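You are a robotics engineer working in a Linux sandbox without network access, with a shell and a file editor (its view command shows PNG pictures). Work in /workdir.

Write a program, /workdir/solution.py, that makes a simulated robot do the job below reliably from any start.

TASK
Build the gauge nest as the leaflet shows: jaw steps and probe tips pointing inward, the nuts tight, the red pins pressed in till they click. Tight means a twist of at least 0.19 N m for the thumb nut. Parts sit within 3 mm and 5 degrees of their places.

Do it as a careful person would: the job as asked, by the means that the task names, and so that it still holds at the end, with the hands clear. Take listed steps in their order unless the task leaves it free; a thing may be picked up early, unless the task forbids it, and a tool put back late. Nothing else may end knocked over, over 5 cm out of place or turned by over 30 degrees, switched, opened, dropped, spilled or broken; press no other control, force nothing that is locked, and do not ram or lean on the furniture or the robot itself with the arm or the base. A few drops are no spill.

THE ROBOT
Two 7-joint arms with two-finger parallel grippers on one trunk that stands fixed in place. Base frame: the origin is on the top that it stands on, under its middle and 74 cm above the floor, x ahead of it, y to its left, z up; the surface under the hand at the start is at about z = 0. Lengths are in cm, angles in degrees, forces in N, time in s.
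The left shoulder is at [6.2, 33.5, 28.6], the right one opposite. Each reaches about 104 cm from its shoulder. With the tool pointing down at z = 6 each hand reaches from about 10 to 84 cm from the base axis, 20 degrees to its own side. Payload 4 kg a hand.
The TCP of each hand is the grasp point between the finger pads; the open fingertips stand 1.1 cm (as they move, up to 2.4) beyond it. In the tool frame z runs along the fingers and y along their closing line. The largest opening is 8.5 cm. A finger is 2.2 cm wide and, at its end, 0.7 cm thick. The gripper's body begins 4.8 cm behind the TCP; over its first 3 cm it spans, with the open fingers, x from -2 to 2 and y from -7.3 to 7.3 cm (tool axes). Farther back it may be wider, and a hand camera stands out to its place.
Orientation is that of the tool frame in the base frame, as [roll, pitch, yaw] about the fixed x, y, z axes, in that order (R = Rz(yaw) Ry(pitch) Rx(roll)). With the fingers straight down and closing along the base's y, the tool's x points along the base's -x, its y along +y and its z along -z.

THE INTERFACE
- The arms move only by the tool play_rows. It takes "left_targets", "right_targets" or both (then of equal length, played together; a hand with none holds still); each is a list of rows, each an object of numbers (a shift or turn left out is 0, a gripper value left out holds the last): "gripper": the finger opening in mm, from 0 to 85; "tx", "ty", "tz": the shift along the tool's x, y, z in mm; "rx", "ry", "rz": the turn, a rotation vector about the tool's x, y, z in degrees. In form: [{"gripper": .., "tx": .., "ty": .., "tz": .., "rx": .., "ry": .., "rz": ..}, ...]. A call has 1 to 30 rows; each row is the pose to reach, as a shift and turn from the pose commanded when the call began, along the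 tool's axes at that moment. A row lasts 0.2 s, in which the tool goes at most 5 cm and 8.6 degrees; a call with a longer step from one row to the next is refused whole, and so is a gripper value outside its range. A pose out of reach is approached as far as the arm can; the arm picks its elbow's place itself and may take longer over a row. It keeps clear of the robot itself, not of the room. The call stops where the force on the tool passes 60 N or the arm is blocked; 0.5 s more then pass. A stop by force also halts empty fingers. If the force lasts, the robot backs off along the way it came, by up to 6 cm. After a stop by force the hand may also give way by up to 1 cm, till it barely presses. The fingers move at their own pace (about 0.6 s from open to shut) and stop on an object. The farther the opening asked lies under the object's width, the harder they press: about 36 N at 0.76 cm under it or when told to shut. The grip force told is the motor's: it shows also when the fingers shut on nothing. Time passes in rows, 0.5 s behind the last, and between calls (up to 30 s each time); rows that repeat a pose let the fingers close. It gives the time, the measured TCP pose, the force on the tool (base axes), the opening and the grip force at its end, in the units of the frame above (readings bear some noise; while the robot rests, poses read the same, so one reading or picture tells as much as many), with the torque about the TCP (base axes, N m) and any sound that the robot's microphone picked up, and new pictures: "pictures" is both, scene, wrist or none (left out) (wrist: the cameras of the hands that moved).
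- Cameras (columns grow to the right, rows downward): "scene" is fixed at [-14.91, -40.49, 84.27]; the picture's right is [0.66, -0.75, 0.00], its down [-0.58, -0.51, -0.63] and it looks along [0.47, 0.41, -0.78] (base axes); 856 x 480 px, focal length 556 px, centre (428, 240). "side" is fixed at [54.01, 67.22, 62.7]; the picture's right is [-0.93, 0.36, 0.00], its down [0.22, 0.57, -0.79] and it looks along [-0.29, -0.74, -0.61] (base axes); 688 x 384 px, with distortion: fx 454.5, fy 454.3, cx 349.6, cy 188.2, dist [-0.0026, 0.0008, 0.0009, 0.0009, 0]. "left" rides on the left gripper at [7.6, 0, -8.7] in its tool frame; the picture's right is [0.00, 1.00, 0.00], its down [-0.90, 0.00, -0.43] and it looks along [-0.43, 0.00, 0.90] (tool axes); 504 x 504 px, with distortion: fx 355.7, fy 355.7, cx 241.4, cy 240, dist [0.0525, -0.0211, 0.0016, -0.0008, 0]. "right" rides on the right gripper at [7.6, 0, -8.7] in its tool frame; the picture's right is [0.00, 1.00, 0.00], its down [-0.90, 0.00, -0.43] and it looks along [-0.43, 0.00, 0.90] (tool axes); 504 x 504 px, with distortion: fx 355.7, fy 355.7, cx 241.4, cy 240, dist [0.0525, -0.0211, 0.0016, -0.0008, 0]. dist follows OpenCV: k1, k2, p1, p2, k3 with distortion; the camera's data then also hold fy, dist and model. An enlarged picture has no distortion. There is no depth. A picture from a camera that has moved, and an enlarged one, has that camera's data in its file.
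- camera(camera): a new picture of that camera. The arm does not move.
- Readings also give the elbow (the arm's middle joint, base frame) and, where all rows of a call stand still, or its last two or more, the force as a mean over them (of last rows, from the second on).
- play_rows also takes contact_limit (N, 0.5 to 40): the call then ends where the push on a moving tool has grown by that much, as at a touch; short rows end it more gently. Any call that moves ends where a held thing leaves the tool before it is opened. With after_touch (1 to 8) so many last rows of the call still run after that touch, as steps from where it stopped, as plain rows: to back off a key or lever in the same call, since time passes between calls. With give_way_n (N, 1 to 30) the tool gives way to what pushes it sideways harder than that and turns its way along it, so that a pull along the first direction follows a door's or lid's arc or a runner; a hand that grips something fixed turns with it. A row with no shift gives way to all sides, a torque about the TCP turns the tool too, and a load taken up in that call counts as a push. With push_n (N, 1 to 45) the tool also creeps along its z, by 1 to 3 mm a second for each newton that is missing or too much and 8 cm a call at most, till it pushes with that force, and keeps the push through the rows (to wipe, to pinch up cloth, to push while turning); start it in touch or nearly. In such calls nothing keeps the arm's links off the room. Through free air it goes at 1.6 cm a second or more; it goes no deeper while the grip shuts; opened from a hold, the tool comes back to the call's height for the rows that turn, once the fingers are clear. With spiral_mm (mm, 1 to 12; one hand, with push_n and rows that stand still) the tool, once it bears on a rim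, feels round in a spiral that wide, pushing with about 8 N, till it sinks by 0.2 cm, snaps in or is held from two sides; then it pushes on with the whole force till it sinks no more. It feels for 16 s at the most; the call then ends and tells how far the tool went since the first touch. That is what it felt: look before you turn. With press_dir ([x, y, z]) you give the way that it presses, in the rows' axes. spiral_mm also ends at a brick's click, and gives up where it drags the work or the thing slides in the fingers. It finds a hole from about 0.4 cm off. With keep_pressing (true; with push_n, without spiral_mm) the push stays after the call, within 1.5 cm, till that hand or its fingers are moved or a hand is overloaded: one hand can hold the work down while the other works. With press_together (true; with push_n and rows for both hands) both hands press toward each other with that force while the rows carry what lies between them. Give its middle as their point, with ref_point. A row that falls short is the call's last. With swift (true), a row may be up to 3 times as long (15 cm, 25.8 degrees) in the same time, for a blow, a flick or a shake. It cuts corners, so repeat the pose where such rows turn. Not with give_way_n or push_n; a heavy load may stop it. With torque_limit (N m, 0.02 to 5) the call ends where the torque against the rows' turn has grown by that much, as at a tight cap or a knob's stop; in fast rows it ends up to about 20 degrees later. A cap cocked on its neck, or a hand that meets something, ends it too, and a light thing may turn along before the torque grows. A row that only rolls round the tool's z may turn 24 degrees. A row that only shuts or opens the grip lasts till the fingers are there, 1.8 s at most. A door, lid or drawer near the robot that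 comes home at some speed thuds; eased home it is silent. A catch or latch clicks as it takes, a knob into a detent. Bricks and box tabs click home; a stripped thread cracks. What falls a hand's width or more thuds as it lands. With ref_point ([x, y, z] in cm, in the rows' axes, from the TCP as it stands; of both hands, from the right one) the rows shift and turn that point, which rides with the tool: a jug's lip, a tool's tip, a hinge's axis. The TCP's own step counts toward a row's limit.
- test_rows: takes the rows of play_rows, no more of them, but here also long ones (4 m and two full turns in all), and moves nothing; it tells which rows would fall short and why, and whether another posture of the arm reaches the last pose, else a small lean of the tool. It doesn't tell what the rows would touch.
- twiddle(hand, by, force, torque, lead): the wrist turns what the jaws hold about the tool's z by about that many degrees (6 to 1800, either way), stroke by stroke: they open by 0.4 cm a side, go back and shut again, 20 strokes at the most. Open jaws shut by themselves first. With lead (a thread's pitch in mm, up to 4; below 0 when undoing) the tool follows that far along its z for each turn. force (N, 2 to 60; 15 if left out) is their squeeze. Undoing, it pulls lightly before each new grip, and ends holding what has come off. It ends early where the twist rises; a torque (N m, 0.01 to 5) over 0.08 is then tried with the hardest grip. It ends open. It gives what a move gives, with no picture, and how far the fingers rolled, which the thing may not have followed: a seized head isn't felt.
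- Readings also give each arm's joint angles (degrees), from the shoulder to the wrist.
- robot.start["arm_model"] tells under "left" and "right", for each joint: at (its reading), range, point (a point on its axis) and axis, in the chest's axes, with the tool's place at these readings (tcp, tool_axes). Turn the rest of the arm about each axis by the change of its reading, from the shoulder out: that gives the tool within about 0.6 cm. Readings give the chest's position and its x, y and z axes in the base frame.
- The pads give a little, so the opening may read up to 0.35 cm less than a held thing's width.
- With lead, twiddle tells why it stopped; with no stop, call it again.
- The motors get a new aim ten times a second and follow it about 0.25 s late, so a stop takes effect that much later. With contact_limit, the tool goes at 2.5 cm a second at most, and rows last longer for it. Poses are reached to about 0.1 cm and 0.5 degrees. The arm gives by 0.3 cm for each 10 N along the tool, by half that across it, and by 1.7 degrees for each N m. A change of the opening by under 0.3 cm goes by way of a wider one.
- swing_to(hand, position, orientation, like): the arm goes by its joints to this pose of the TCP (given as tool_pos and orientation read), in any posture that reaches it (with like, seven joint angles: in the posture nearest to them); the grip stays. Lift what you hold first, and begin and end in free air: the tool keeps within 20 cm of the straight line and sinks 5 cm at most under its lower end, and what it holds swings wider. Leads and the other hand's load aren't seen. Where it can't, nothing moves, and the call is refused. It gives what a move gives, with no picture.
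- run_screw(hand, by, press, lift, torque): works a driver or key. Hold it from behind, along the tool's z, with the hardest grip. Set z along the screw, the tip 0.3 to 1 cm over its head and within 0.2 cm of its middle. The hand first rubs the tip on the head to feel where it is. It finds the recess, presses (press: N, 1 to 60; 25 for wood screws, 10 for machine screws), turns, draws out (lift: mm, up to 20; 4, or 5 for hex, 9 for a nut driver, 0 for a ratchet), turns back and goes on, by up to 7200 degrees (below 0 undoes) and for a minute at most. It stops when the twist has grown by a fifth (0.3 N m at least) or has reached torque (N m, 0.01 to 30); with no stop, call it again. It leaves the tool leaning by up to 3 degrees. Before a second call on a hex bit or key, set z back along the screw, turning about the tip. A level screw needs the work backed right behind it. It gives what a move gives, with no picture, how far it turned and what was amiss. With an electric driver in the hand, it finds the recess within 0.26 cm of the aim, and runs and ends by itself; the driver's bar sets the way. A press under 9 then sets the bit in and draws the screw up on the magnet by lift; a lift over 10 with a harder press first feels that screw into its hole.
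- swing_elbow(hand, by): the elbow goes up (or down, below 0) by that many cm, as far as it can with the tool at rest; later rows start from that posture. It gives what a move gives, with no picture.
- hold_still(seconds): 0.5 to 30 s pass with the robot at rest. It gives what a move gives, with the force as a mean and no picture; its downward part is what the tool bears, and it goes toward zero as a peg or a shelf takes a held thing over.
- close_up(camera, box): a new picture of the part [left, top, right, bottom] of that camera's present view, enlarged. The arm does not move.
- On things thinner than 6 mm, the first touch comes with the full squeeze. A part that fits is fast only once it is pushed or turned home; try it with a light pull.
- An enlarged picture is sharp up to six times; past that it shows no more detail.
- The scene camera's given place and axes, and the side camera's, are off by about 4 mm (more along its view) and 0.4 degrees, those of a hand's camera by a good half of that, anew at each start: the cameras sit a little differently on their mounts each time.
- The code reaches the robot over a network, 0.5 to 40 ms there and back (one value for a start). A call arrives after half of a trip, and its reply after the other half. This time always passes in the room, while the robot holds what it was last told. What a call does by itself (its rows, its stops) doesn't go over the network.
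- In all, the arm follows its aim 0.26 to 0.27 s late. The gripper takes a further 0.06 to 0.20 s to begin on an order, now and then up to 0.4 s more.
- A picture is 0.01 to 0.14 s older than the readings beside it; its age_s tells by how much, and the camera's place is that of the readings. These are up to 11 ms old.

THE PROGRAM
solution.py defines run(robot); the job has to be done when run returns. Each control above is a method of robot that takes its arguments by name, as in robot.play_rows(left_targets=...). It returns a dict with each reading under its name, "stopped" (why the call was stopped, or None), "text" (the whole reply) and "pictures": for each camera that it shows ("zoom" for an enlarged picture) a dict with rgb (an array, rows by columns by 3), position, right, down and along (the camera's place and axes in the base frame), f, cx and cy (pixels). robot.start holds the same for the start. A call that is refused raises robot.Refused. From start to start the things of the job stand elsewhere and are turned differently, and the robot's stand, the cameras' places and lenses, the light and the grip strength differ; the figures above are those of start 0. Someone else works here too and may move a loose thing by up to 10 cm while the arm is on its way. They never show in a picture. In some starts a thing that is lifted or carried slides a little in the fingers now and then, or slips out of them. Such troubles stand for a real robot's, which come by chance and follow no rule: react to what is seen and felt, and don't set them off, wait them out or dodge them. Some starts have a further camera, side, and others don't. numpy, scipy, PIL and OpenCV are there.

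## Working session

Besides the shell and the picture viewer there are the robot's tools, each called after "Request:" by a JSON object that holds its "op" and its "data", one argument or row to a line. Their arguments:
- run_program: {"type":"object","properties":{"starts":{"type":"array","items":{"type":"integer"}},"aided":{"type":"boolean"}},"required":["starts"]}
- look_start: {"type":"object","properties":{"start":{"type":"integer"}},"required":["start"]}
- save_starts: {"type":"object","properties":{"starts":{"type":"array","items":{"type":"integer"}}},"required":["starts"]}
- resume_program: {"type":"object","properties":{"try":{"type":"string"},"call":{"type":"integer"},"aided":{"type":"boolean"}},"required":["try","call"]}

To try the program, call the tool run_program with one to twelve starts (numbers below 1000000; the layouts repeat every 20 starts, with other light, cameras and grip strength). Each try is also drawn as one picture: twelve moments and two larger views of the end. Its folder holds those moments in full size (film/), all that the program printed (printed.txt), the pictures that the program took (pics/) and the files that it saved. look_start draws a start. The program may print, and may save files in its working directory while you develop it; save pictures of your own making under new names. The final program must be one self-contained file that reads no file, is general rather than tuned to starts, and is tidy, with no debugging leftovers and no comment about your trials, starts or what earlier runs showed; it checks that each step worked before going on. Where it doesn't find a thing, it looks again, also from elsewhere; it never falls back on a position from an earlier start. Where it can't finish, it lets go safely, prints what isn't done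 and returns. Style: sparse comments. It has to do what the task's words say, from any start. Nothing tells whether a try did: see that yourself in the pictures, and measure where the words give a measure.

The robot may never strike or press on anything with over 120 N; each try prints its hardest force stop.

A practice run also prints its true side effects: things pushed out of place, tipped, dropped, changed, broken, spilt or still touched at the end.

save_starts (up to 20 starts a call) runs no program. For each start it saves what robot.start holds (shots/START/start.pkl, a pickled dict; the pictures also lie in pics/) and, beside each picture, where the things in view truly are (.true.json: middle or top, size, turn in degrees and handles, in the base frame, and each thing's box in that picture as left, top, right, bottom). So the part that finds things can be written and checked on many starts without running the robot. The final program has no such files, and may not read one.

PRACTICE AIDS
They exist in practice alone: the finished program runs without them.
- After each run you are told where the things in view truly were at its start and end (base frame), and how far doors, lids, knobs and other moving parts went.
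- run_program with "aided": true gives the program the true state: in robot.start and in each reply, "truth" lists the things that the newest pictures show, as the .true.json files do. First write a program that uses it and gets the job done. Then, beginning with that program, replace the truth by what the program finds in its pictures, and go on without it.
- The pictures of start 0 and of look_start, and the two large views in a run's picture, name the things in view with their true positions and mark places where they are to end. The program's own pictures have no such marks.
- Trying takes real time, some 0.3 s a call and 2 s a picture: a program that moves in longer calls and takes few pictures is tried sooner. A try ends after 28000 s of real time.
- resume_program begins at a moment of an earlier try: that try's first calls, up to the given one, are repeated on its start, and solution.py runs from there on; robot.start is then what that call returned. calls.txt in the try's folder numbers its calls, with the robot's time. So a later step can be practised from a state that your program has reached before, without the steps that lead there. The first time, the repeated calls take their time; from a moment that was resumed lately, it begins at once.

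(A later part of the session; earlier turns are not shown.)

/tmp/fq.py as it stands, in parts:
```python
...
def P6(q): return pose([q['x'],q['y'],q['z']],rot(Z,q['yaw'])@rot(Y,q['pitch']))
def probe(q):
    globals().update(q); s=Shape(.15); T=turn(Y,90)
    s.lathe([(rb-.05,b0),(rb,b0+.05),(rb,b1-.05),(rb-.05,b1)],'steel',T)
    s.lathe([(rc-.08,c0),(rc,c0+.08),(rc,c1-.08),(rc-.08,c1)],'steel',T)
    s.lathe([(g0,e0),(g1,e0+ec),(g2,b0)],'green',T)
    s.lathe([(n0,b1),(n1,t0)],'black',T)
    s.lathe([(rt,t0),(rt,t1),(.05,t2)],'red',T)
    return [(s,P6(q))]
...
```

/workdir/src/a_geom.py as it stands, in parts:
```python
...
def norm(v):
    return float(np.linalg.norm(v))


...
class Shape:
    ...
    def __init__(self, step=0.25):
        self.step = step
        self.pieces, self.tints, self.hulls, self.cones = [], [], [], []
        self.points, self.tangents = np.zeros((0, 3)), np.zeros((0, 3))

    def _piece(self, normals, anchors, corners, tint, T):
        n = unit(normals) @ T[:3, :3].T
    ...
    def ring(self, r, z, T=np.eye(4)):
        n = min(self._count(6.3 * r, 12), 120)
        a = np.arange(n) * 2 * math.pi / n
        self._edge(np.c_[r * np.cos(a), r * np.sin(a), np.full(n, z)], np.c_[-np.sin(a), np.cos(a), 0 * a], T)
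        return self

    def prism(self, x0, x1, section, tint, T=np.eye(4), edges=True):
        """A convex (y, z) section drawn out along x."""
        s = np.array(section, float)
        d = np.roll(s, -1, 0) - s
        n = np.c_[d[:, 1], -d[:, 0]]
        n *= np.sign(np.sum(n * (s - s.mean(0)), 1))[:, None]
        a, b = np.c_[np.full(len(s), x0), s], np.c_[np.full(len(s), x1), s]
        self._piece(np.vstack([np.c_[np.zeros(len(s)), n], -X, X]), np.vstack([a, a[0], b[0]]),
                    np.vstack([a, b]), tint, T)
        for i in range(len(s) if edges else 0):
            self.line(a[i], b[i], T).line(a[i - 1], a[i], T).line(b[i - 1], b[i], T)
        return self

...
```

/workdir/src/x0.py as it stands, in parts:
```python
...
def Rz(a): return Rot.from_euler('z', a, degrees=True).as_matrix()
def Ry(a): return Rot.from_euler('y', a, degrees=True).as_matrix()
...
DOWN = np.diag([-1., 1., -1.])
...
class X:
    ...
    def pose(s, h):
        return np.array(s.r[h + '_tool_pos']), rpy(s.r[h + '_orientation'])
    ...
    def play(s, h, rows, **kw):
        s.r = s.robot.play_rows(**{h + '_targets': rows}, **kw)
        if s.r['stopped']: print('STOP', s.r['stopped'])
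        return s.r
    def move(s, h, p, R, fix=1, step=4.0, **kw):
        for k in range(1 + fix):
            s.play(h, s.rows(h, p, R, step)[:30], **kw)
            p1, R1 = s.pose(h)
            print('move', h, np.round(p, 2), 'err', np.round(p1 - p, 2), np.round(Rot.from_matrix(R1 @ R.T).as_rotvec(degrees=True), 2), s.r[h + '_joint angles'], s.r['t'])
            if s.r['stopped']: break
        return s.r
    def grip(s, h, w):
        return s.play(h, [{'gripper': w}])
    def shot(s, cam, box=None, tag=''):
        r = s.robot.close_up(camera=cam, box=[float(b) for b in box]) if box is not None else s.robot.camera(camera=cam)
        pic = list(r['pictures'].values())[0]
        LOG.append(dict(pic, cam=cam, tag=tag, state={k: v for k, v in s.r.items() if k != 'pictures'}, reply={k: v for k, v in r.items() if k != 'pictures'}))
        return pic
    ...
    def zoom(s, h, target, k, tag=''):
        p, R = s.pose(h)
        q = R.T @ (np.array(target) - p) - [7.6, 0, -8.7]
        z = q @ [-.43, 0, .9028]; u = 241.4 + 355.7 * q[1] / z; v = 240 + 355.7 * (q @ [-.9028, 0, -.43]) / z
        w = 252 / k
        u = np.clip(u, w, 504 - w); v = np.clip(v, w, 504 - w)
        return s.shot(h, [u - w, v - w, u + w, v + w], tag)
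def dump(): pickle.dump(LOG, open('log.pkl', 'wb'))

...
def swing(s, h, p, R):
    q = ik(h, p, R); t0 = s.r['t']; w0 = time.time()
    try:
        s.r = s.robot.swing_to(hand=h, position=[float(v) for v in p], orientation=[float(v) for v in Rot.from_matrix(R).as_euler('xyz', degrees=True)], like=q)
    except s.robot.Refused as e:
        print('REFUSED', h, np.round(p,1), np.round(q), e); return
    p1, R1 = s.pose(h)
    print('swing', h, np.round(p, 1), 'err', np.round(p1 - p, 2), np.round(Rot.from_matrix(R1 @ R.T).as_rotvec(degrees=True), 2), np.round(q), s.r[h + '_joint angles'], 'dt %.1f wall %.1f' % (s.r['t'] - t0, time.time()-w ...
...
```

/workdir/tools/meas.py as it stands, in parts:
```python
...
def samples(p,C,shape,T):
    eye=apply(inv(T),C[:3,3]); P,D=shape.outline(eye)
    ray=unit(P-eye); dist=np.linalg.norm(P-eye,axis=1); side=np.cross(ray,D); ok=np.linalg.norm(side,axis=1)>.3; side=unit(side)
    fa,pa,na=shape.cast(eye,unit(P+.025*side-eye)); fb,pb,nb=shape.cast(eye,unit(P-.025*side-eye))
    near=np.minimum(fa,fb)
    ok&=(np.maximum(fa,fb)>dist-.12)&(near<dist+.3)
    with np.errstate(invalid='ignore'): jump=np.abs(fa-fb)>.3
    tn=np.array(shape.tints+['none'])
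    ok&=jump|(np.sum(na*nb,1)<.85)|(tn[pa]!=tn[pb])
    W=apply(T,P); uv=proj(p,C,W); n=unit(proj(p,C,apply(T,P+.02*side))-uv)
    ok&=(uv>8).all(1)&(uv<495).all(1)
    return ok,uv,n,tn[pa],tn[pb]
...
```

View /workdir/v/a.png

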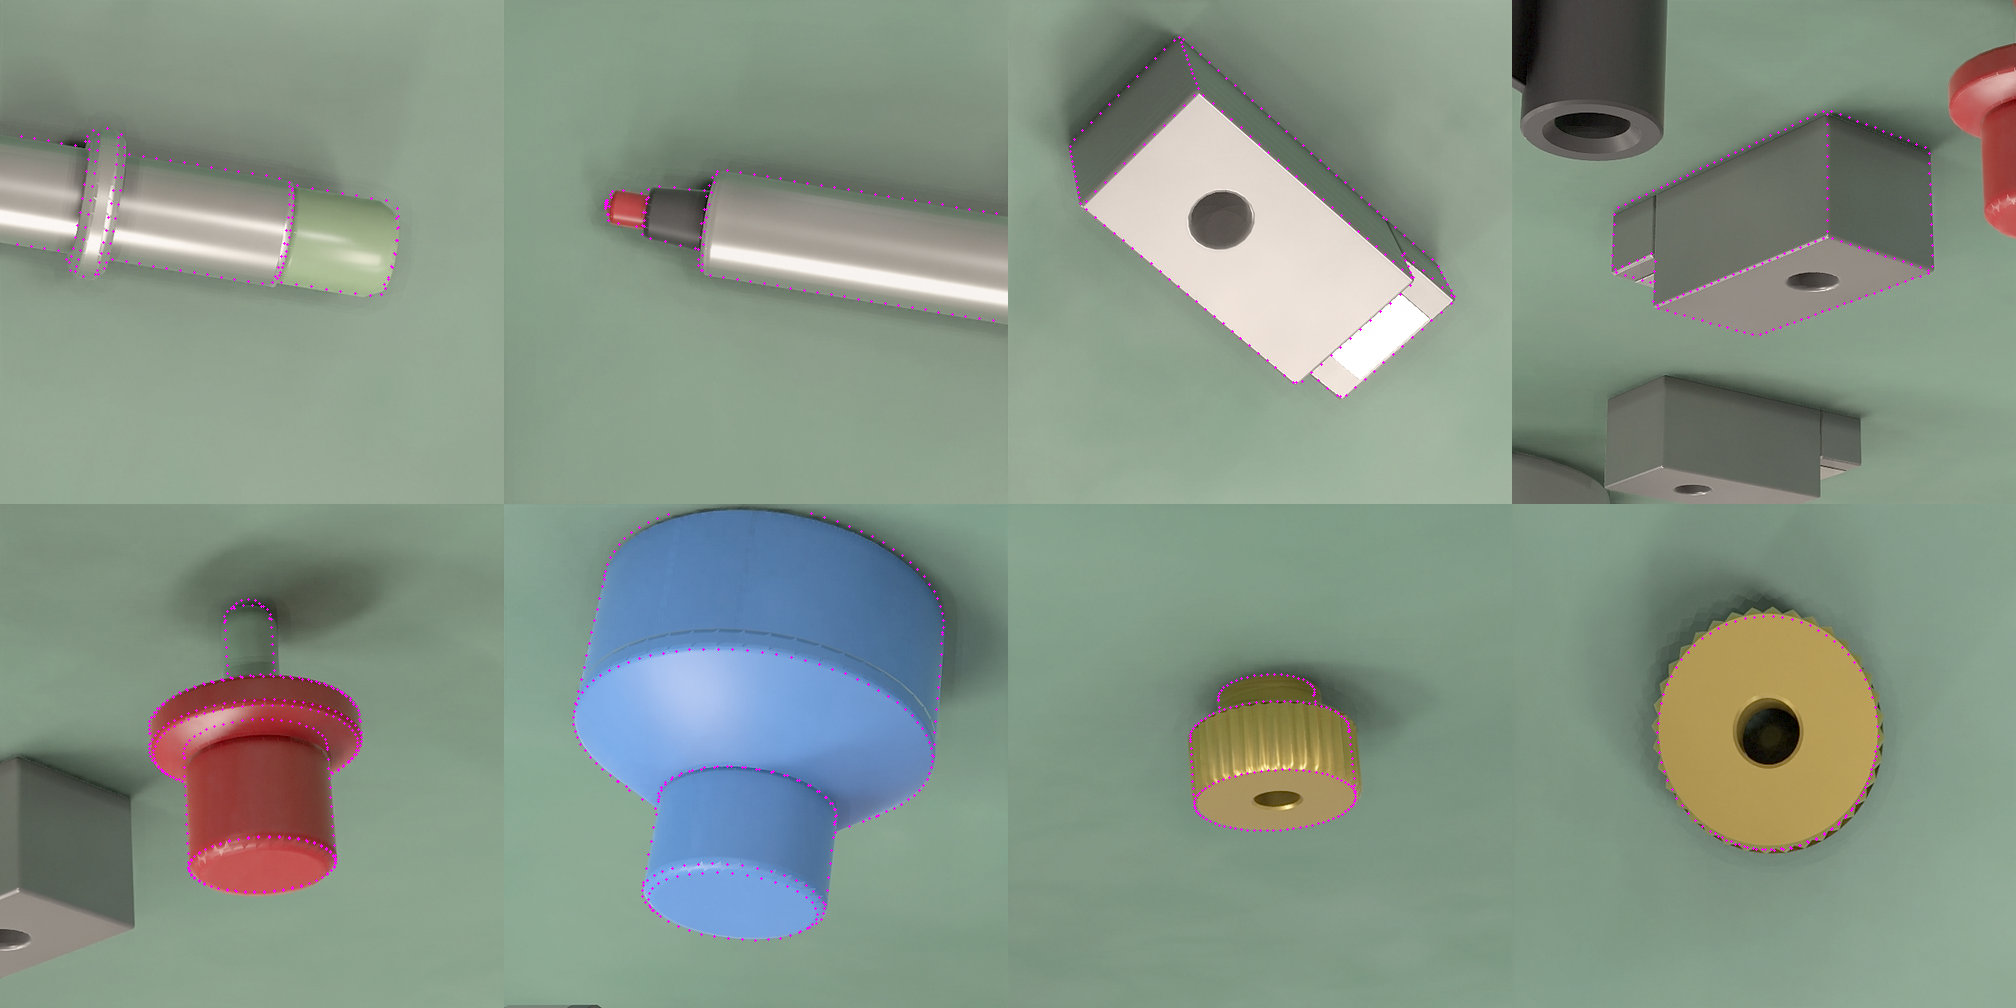

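```bash
cd /workdir; cat >> src/x0.py <<'EOF'

def show(s, h, tag):
    r = s.r
    extra = [l for l in r['text'].split('\n') if not l.startswith(('left_', 'right_', 't:', 'chest'))]
    print(tag, 't', r['t'], r[h+'_tool_pos'], r[h+'_orientation'], 'F', r[h+'_wrist_force'], 'M', r[h+'_moment'], 'w', r[h+'_gripper_width'], r[h+'_grasp_force'], extra)
X.show = show
def fine(s, h, p, R, n=4, step=2, **kw):
    out = []
    for k in range(n):
        rows = s.rows(h, p, R, step)
        s.play(h, rows + rows[-1:], **kw)
        p1, R1 = s.pose(h); e = p1 - p
        out.append((np.round(e, 2).tolist(), round(float(np.linalg.norm(Rot.from_matrix(R1 @ R.T).as_rotvec(degrees=True))), 2)))
        if np.linalg.norm(e) < .025 or s.r['stopped']: break
    print('  fine', out)
X.fine = fine
def down(s, h, d, lim=6, step=.5):
    n = math.ceil(abs(d) / step)
    s.play(h, [{'tz': 10 * d * k / n} for k in range(1, n + 1)], **({'contact_limit': lim} if lim else {}))
X.down = down
EOF
cat src/x0.py > solution.py; cat >> solution.py <<'EOF'
def run(robot):
    x = X(robot); h = 'right'
    C = np.array([32.93, 18.01, 0])
    def at(r, a, z, y=0): return C + Rz(a) @ [r, y, z]
    Z = np.array([0, 0, 1.])
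    def inhand(tag): x.zoom(h, x.pose(h)[0] - Z * 2, 3, tag)
    def pick(p, R, w, tag):
        x.swing(h, p + Z * 9, R); x.grip(h, w); x.fine(h, p + Z * 4, R); x.down(h, 4); x.show(h, tag + ' down'); x.fine(h, p, R, 2)
        inhand(tag + ' open'); x.grip(h, 0); x.show(h, tag + ' shut'); x.down(h, -9, 0, 2); x.show(h, tag + ' up'); inhand(tag + ' held')
    def place(p, R, hover, tag, lim=6):
        x.swing(h, p + Z * 8, R); x.fine(h, p + Z * hover, R); inhand(tag + ' hover'); x.down(h, hover + .2, lim, .25); x.show(h, tag + ' in %.2f' % (x.pose(h)[0][2] - p[2])); inhand(tag + ' in')
    def leave(w, tag):
        x.grip(h, w); x.down(h, -8, 0, 2); inhand(tag + ' left')
    x.swing('left', [30, 55, 25], Rz(-140) @ DOWN)
    R = Rz(-120) @ DOWN
    pick(np.array([27.3, -12.37, 6.25]), R, 45, 'cone')
    place(at(0, 0, 7.45), R, 2.6, 'cone'); leave(40, 'cone')
    pick(np.array([19.84, 1.275, 3.25]) + Rz(168.45) @ [-.6, 0, 0], Rz(168.45) @ DOWN, 35, 'jaw')
    place(at(6.41, 60, 4.45), Rz(240) @ DOWN, 3.6, 'jaw'); leave(28, 'jaw')
    pick(np.array([37.89, -22.82, 3.05]), R, 40, 'nut')
    place(at(6.41, 60, 7.1), Rz(240) @ DOWN, .8, 'nut', 3)
    for k in range(4):
        x.r = robot.twiddle(hand=h, by=1800, force=15, torque=0.26, lead=1.0); x.show(h, 'twiddle'); inhand('twiddled')
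        if 'twist' in x.r['text']: break
    leave(35, 'nut')
    x.swing(h, [33, -20, 25], Rz(-150) @ DOWN)
    h = 'left'
    pick(np.array([25.38, 34.94, 2.75]) + Rz(-8.7) @ [.9, 0, 0], Rz(-8.7 + 180) @ DOWN, 30, 'probe')
    place(at(9.66 - 1.13 - .9, 120, 5.45), Rz(120) @ DOWN, 1.8, 'probe'); leave(20, 'probe')
    R = Rz(120) @ DOWN
    pick(np.array([26.64, 1.42, 4.25]), R, 30, 'pin')
    place(at(11.07, 120, 4.25 + 4.1 - 1.37, 1.25), R, 1.9, 'pin')
    for f in (10, 20, 30):
        x.play(h, [{}] * 5, push_n=f); x.show(h, f'push {f}'); inhand('pushed')
    leave(30, 'pin')
    dump()
EOF
```

```text
(no output)
```

Request:
{"op": "run_program", "data": {
  "starts": [7]
}}

```text
start 7: the program ran to its end; ended at 345 s after 124 calls; force stops 0; side effects: none; picture: runs/008_start7/film.png
truly, at the start (base frame, cm): centring cone middle [27.3, -12.4, 2.6], turned -83.0 degrees; stepped jaw middle [52.3, -11.4, 0.9], turned -160.0 degrees; gauge probe middle [18.2, 17.9, 1.2], turned -18.0 degrees; stepped jaw middle [9.7, -3.7, 0.9], turned 82.0 degrees; gauge probe middle [25.4, 35.0, 0.8], turned 171.0 degrees; stepped jaw middle [19.9, 1.3, 0.9], turned -12.0 degrees; gauge probe middle [39.2, 32.1, 0.8], turned 125.0 degrees; thumb nut middle [40.3, 5.4, 0.9], turned 24.0 degrees; locking pin middle [26.7, 1.4, 1.5], turned -126.0 degrees; thumb nut middle [53.0, -23.1, 0.9], turned 43.0 degrees; locking pin middle [44.5, -3.2, 1.5], turned -164.0 degrees; thumb nut middle [37.8, -22.8, 0.9], turned -158.0 degrees; locking pin middle [22.9, 7.7, 1.5], turned -123.0 degrees; leaflet middle [59.2, 14.4, 13.3], turned -85.0 degrees; pin stand middle [40.5, -6.5, 1.3], turned -90.0 degrees; probe rest middle [38.0, 41.5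, 1.3], turned -90.0 degrees
truly, at the end (base frame, cm): centring cone middle [33.0, 18.0, 3.8], turned -83.0 degrees; stepped jaw middle [52.3, -11.4, 0.9], turned -160.0 degrees; gauge probe middle [18.2, 17.9, 1.2], turned -18.0 degrees; stepped jaw middle [9.7, -3.7, 0.9], turned 82.0 degrees; gauge probe middle [25.4, 35.0, 0.8], turned 171.0 degrees; stepped jaw middle [38.1, 21.8, 2.6], turned 42.0 degrees; gauge probe middle [39.2, 32.1, 0.8], turned 125.0 degrees; thumb nut middle [40.3, 5.4, 0.9], turned 24.0 degrees; locking pin middle [26.4, 26.9, 4.3], turned -126.0 degrees; thumb nut middle [53.0, -23.1, 0.9], turned 43.0 degrees; locking pin middle [44.5, -3.2, 1.5], turned -164.0 degrees; thumb nut middle [36.2, 23.6, 3.9], turned 44.0 degrees; locking pin middle [22.9, 7.7, 1.5], turned -123.0 degrees; probe rest middle [38.0, 41.5, 1.3], turned -90.0 degrees; pin stand middle [40.5, -6.5, 1.3], turned -90.0 degrees; leaflet middle [59.2, 14.4, 13.3], turned -85.0 degrees
13.2] err [ 0.03 -0.01 -0.07] [-0.05  0.09  0.  ] [ 57.  23.   0. 114.   0.  43.   3.] [56.4, 23.1, -0.1, 114.4, -0.1, 42.5, 3.5] dt 2.6 wall 1.5 None
  fine [([0.0, 0.0, 0.06], 0.1), ([0.01, 0.01, -0.04], 0.36), ([-0.02, 0.05, 0.06], 0.14), ([-0.02, 0.02, -0.05], 0.14)]
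pin down t 325.2 [26.68, 1.36, 4.21] [179.9, -0.1, -60.0] F [1.3, 0.2, 0.1] M [0.05, -0.01, 0.01] w 3.0 0.1 ["left joints allow a turn about the tool's z of: [240.0, -240.0]"]
  fine [([0.01, -0.02, 0.01], 0.22)]
pin shut t 327.1 [26.66, 1.39, 4.25] [-179.8, 0.2, -60.0] F [0.8, -0.1, 0.1] M [-0.02, 0.02, 0.0] w 1.49 25.4 ["left joints allow a turn about the tool's z of: [240.0, -240.0]"]
pin up t 328.6 [26.63, 1.41, 13.28] [-179.8, 0.1, -60.0] F [0.0, 0.7, 0.8] M [0.04, 0.01, 0.04] w 1.49 26.0 ["left joints allow a turn about the tool's z of: [240.0, -230.0]"]
swing left [26.3 27.  15. ] err [-0.    0.02  0.  ] [ 0.19 -0.12 -0.  ] [ 17.   3.   0. 139.   0.  38.  43.] [22.9, 2.1, 6.7, 139.6, -0.1, 38.2, 43.9] dt 2.8 wall 2.4 None
  fine [([0.03, -0.04, 0.09], 0.14), ([-0.0, -0.0, -0.07], 0.22), ([0.01, -0.04, 0.03], 0.14), ([-0.0, 0.09, 0.0], 0.36)]
STOP stopped in row 4 (left hand): the force on the tool changed by as much as was asked; the commanded pose now lies on the row's line, as far along as the tool got
pin in 1.34 t 337.7 [26.28, 27.04, 8.32] [-179.9, 0.3, -60.0] F [0.3, 0.5, -0.2] M [-0.02, -0.02, -0.01] w 1.49 25.9 ["left joints allow a turn about the tool's z of: [240.0, -190.0]", "stopped in row 4 (left hand): the force on the tool changed by as much as was asked; the commanded pose now lies on the row's line, as far along as the tool got"]
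push 10 t 340.3 [26.34, 26.89, 7.69] [-179.9, 0.0, -60.1] F [0.7, -1.6, 5.7] M [-0.07, -0.06, 0.01] w 1.49 26.3 ["left joints allow a turn about the tool's z of: [230.0, -150.0]"]
push 20 t 341.2 [26.4, 26.9, 7.46] [179.8, 0.2, -60.1] F [-2.8, -0.6, 10.5] M [-0.02, 0.09, -0.01] w 1.49 25.9 ['left hand out of reach, approached as far as the arm can: row 2 (row 2: joint 4 at its end (1 is at the shoulder); short by 0.0 cm and 0.0 degrees)', "left joints allow a turn about the tool's z of: [210.0, -130.0]"]
push 30 t 342.0 [26.42, 26.88, 7.06] [179.7, 0.5, -60.0] F [-4.2, 0.7, 9.9] M [0.01, 0.18, 0.0] w 1.49 25.8 ['left hand out of reach, approached as far as the arm can: row 1 (row 1: joint 4 at its end (1 is at the shoulder); short by 0.0 cm and 0.0 degrees)', "left joints allow a turn about the tool's z of: [220.0, -130.0]", 'heard: snap']
```

```bash
cd /workdir; cut -c1-420 runs/008*/printed.txt | grep -v '^swing'
```

```text
  fine [([-0.01, 0.0, 0.02], 0.33)]
cone down t 18.4 [27.34, -12.34, 6.23] [-179.9, 0.1, 59.8] F [0.2, 0.1, 0.2] M [0.01, 0.01, -0.03] w 4.54 0.2 ["right joints allow a turn about the tool's z of: [270.0, -230.0]"]
  fine [([0.02, 0.03, 0.04], 0.49), ([0.02, -0.05, -0.05], 0.24)]
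cone shut t 21.2 [27.25, -12.45, 6.19] [-179.9, 0.1, 60.2] F [0.2, -0.5, 0.5] M [0.03, 0.02, 0.0] w 2.58 25.4 ["right joints allow a turn about the tool's z of: [270.0, -230.0]"]
cone up t 22.8 [27.2, -12.38, 15.25] [-179.9, 0.1, 60.2] F [-0.8, -0.1, -1.6] M [-0.02, 0.02, 0.01] w 2.58 25.6 ["right joints allow a turn about the tool's z of: [280.0, -250.0]"]
  fine [([0.03, -0.06, 0.0], 0.32), ([0.0, -0.02, 0.01], 0.41)]
cone in -0.05 t 31.3 [32.94, 17.98, 7.4] [-179.8, 0.2, 60.2] F [0.6, -1.4, 0.9] M [-0.07, -0.07, -0.02] w 2.58 25.8 ["right joints allow a turn about the tool's z of: [210.0, -210.0]"]
  fine [([-0.03, 0.02, 0.01], 0.21), ([0.03, -0.0, 0.01], 0.53), ([0.03, 0.01, 0.0], 0.44), ([0.02, -0.0, 0.0], 0.21)]
jaw down t 45.5 [20.41, 1.16, 3.26] [-180.0, 0.0, -11.7] F [0.5, 0.6, 0.2] M [0.0, 0.0, 0.0] w 3.47 0.1 ["right joints allow a turn about the tool's z of: [150.0, -320.0]"]
  fine [([-0.02, -0.0, 0.01], 0.36)]
jaw shut t 47.4 [20.4, 1.14, 3.26] [-180.0, -0.1, -11.2] F [-1.2, -0.4, -0.1] M [-0.03, -0.01, 0.0] w 1.99 25.7 ["right joints allow a turn about the tool's z of: [150.0, -320.0]"]
jaw up t 49.0 [20.36, 1.1, 12.39] [-180.0, -0.1, -11.2] F [0.7, 0.7, -0.7] M [-0.04, 0.02, -0.01] w 1.99 25.9 ["right joints allow a turn about the tool's z of: [140.0, -320.0]"]
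  fine [([-0.1, 0.1, 0.04], 0.0), ([0.12, -0.05, 0.07], 0.1), ([-0.02, -0.03, 0.0], 0.0), ([-0.02, 0.09, -0.08], 0.0)]
STOP stopped in row 5 (right hand): the force on the tool changed by as much as was asked; the commanded pose now lies on the row's line, as far along as the tool got
jaw in 3.12 t 59.3 [36.14, 23.64, 7.57] [180.0, 0.0, 60.0] F [-0.6, 0.5, 0.8] M [0.0, 0.0, -0.01] w 1.99 25.9 ["right joints allow a turn about the tool's z of: [200.0, -200.0]", "stopped in row 5 (right hand): the force on the tool changed by as much as was asked; the commanded pose now lies on the row's line, as far along as the tool got"]
  fine [([-0.02, 0.04, 0.02], 0.1), ([0.02, -0.02, 0.01], 0.1), ([0.02, 0.0, -0.11], 0.4), ([-0.03, -0.03, 0.03], 0.1)]
nut down t 72.9 [37.77, -22.81, 3.08] [180.0, 0.0, 59.9] F [-0.1, -0.2, -0.6] M [0.0, -0.02, -0.02] w 3.96 0.0 ["right joints allow a turn about the tool's z of: [290.0, -200.0]"]
  fine [([0.02, 0.02, 0.02], 0.1), ([0.02, 0.02, 0.03], 0.1)]
nut shut t 76.0 [37.9, -22.8, 3.08] [180.0, 0.0, 59.9] F [-0.3, 0.8, 1.0] M [-0.01, 0.01, -0.02] w 2.41 25.8 ["right joints allow a turn about the tool's z of: [290.0, -200.0]"]
nut up t 77.5 [37.91, -22.83, 12.16] [180.0, -0.1, 59.9] F [-0.1, 0.6, -0.8] M [-0.03, -0.01, 0.02] w 2.41 26.1 ["right joints allow a turn about the tool's z of: [290.0, -210.0]"]
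  fine [([0.01, -0.0, 0.02], 0.14)]
nut in -0.20 t 84.3 [36.17, 23.57, 6.9] [180.0, -0.1, 59.9] F [0.3, 0.0, -0.2] M [0.03, 0.0, 0.0] w 2.37 26.2 ["right joints allow a turn about the tool's z of: [200.0, -200.0]"]
twiddle t 146.6 [36.24, 23.59, 6.81] [179.5, 0.5, -119.9] F [-0.7, 0.1, -0.3] M [-0.02, -0.01, -0.01] w 3.61 0.0 ['fingers rolled: 900.0', 'strokes: 6']
twiddle t 218.2 [36.2, 23.57, 6.77] [180.0, 0.5, -110.3] F [0.2, -0.1, -0.2] M [-0.03, 0.02, 0.01] w 3.74 0.1 ['fingers rolled: 890.0', 'strokes: 6']
twiddle t 279.8 [36.08, 23.52, 6.57] [-179.4, 0.0, 7.3] F [-0.1, 0.0, 0.3] M [0.0, 0.01, 0.01] w 3.61 0.0 ['fingers rolled: 508.0', 'strokes: 6', 'stopped: the twist at the wrist rose to the torque asked for']
  fine [([-0.05, -0.01, 3.03], 0.24), ([0.03, -0.02, 2.79], 0.24), ([0.07, 0.01, 2.13], 0.3), ([0.23, 0.02, 1.82], 0.37)]
probe down t 296.5 [26.72, 34.8, 7.7] [179.7, 0.7, -8.6] F [-0.1, 0.9, 0.1] M [0.01, 0.02, 0.01] w 3.08 0.2 ['left hand out of reach, approached as far as the arm can: row 3 (row 3: joint 4 at its end (1 is at the shoulder); short by 0.7 cm and 0.0 degrees)', "left joints allow a turn about the tool's z of: [260.0, -140.0]"]
  fine [([0.61, 0.04, 4.26], 1.24), ([0.68, 0.02, 3.93], 1.27)]
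probe shut t 299.2 [26.95, 34.82, 6.68] [179.6, 1.2, -8.6] F [0.1, 0.0, 0.1] M [-0.02, 0.04, 0.02] w 0.01 20.8 ["left joints allow a turn about the tool's z of: [260.0, -140.0]"]
probe up t 300.7 [27.08, 34.85, 15.66] [179.7, 1.1, -8.7] F [0.9, -0.4, 0.1] M [-0.04, -0.02, 0.04] w 0.01 21.4 ["left joints allow a turn about the tool's z of: [190.0, -180.0]"]
  fine [([-0.04, 0.01, -0.02], 0.24), ([0.02, 0.02, -0.02], 0.51), ([-0.04, 0.01, 0.0], 0.24), ([0.09, 0.0, -0.01], 0.55)]
probe in -0.22 t 313.0 [29.07, 24.63, 5.23] [179.9, 0.2, -59.6] F [-0.1, -0.2, -0.1] M [-0.02, 0.03, 0.02] w 0.01 20.7 ["left joints allow a turn about the tool's z of: [220.0, -300.0]"]
  fine [([0.0, 0.0, 0.06], 0.1), ([0.01, 0.01, -0.04], 0.36), ([-0.02, 0.05, 0.06], 0.14), ([-0.02, 0.02, -0.05], 0.14)]
pin down t 325.2 [26.68, 1.36, 4.21] [179.9, -0.1, -60.0] F [1.3, 0.2, 0.1] M [0.05, -0.01, 0.01] w 3.0 0.1 ["left joints allow a turn about the tool's z of: [240.0, -240.0]"]
  fine [([0.01, -0.02, 0.01], 0.22)]
pin shut t 327.1 [26.66, 1.39, 4.25] [-179.8, 0.2, -60.0] F [0.8, -0.1, 0.1] M [-0.02, 0.02, 0.0] w 1.49 25.4 ["left joints allow a turn about the tool's z of: [240.0, -240.0]"]
pin up t 328.6 [26.63, 1.41, 13.28] [-179.8, 0.1, -60.0] F [0.0, 0.7, 0.8] M [0.04, 0.01, 0.04] w 1.49 26.0 ["left joints allow a turn about the tool's z of: [240.0, -230.0]"]
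  fine [([0.03, -0.04, 0.09], 0.14), ([-0.0, -0.0, -0.07], 0.22), ([0.01, -0.04, 0.03], 0.14), ([-0.0, 0.09, 0.0], 0.36)]
STOP stopped in row 4 (left hand): the force on the tool changed by as much as was asked; the commanded pose now lies on the row's line, as far along as the tool got
pin in 1.34 t 337.7 [26.28, 27.04, 8.32] [-179.9, 0.3, -60.0] F [0.3, 0.5, -0.2] M [-0.02, -0.02, -0.01] w 1.49 25.9 ["left joints allow a turn about the tool's z of: [240.0, -190.0]", "stopped in row 4 (left hand): the force on the tool changed by as much as was asked; the commanded pose now lies on the row's line, as far along as the tool got"]
push 10 t 340.3 [26.34, 26.89, 7.69] [-179.9, 0.0, -60.1] F [0.7, -1.6, 5.7] M [-0.07, -0.06, 0.01] w 1.49 26.3 ["left joints allow a turn about the tool's z of: [230.0, -150.0]"]
push 20 t 341.2 [26.4, 26.9, 7.46] [179.8, 0.2, -60.1] F [-2.8, -0.6, 10.5] M [-0.02, 0.09, -0.01] w 1.49 25.9 ['left hand out of reach, approached as far as the arm can: row 2 (row 2: joint 4 at its end (1 is at the shoulder); short by 0.0 cm and 0.0 degrees)', "left joints allow a turn about the tool's z of: [210.0, -130.0]"]
push 30 t 342.0 [26.42, 26.88, 7.06] [179.7, 0.5, -60.0] F [-4.2, 0.7, 9.9] M [0.01, 0.18, 0.0] w 1.49 25.8 ['left hand out of reach, approached as far as the arm can: row 1 (row 1: joint 4 at its end (1 is at the shoulder); short by 0.0 cm and 0.0 degrees)', "left joints allow a turn about the tool's z of: [220.0, -130.0]", 'heard: snap']
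```

```bash
cd /workdir; python3 tools/lm.py 8 'cone hover|jaw (open|hover|in)|nut (hover|in|left)|pin (hover|left)|probe in' 5 400 0.7
```

```text
10
```

View /workdir/v/a.png

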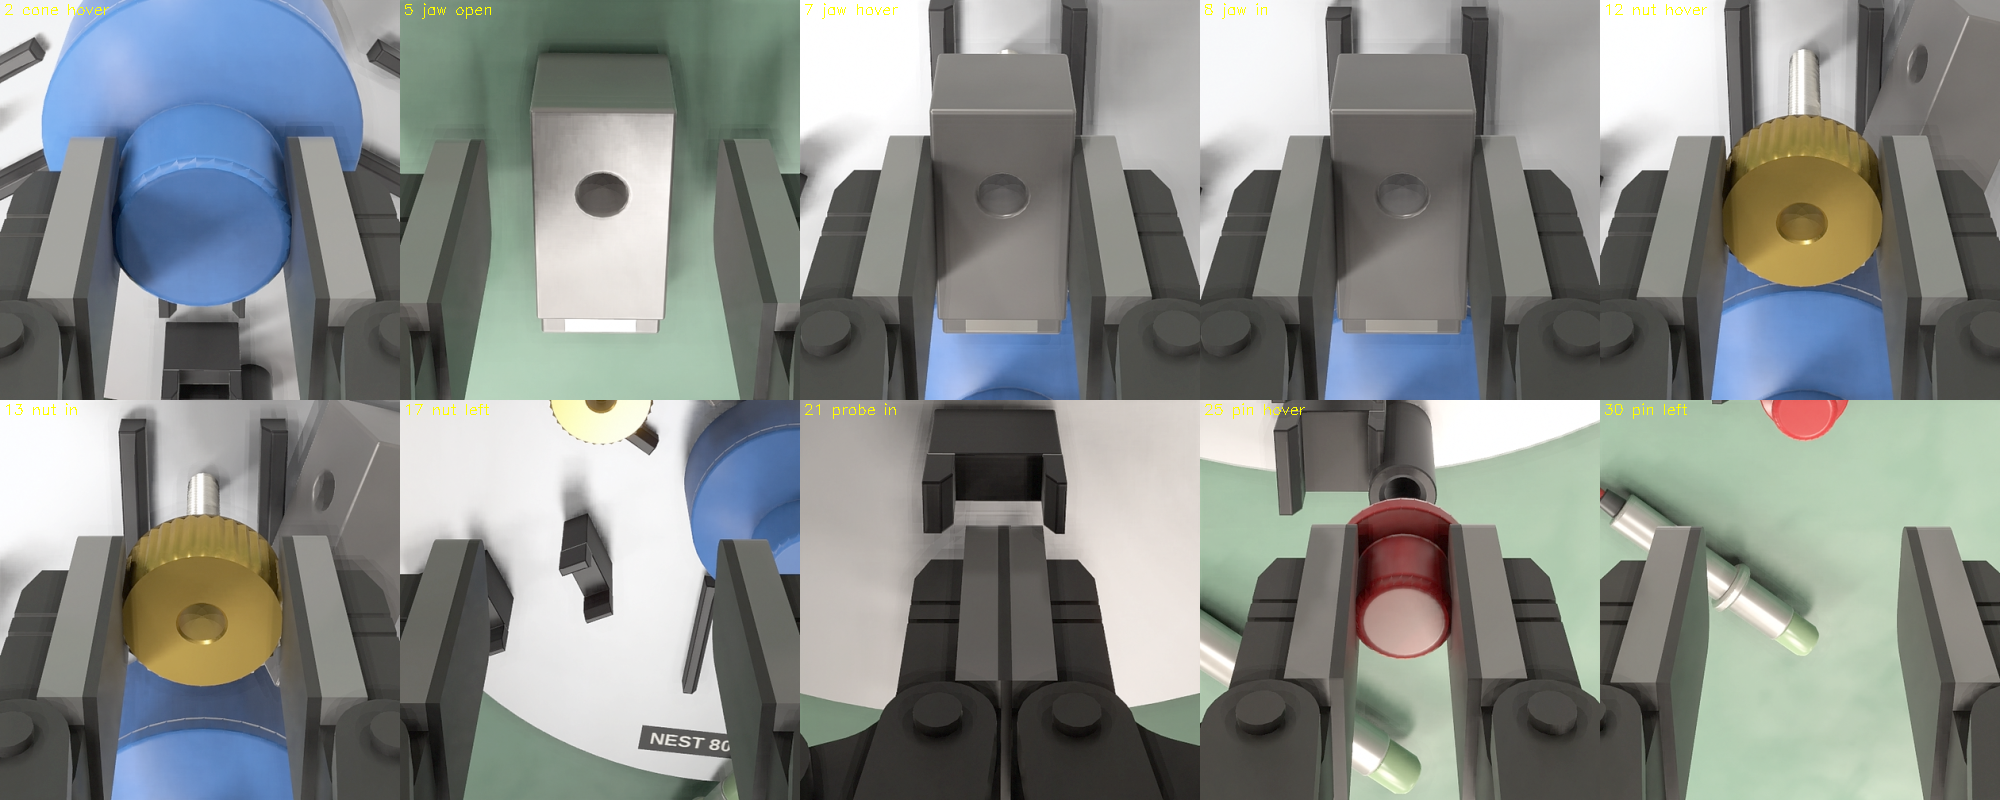

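```bash
cd /workdir; python3 - <<'EOF'
s=open('src/a_geom.py').read()
s=s.replace("""        self.points, self.tangents = np.zeros((0, 3)), np.zeros((0, 3))
""","""        self.points, self.tangents = np.zeros((0, 3)), np.zeros((0, 3))
        self.marks = []
""")
s=s.replace("""    def prism(self""","""    def hole(self, r, z, T=np.eye(4)):
        first = len(self.points)
        self.ring(r, z, T)
        self.marks += range(first, len(self.points))
        return self

    def prism(self""")
open('src/a_geom.py','w').write(s)
s=open('tools/meas.py').read()
s=s.replace("    ok&=jump|(np.sum(na*nb,1)<.85)|(tn[pa]!=tn[pb])","    real=jump|(np.sum(na*nb,1)<.85)|(tn[pa]!=tn[pb]); real[shape.marks]=True; ok&=real")
open('tools/meas.py','w').write(s)
EOF
cat > /tmp/fq2.py <<'EOF'
src=open('/tmp/fq.py').read()
exec(src[:src.index('def probe')])
j=src[src.index('def jaw'):src.index('def pin')].replace('s.ring','s.hole').replace('xh=-.6','xh=-.65').replace('xs=1.6','xs=1.3').replace('hs=1.2','hs=1')
exec(j)
EOF
python3 /tmp/fq2.py
cat src/x0.py > solution.py; cat >> solution.py <<'EOF'
def run(robot):
    x = X(robot)
    for h in ('left', 'right'):
        p, R = x.pose(h)
        x.move(h, [min(p[0], 42), p[1], max(p[2], 31)], R, fix=0)
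    def go(h, px, py, z, rel, tilt):
        s = 1 if h == 'left' else -1
        az = math.degrees(math.atan2(py - 33 * s, px - 6))
        x.swing(h, [px, py, z], Rz(az + 180 + rel) @ DOWN @ Ry(tilt))
    def snap(h, tag): x.shot(h, [0, 0, 504, 504], tag)
    go('right', 38, -42, 32, 60, 10); snap('right', 'R0')
    go('left', 34, 10, 30, -60, 10); snap('left', 'L0')
    go('left', 26, 0, 28, 0, 10); snap('left', 'L1')
    go('left', 36, 42, 30, 0, 10); snap('left', 'L2')
    go('right', 40, -18, 32, 0, 15); snap('right', 'R1')
    go('right', 24, -14, 28, 0, -10); snap('right', 'R2')
    go('right', 30, -38, 28, 0, -10); snap('right', 'R3')
    dump()
EOF
```

```text
{'x': 19.88, 'y': 1.287, 'z': 0.164, 'yaw': 168.475}
{'x': 19.838, 'y': 1.275, 'z': 0.133, 'yaw': 168.465, 'xs': 1.261, 'xe': 2.306, 'w': 0.965, 'w2': 0.969, 'h': 1.826, 'hs': 0.991, 'rh': 0.377, 'xh': -1.033}
```

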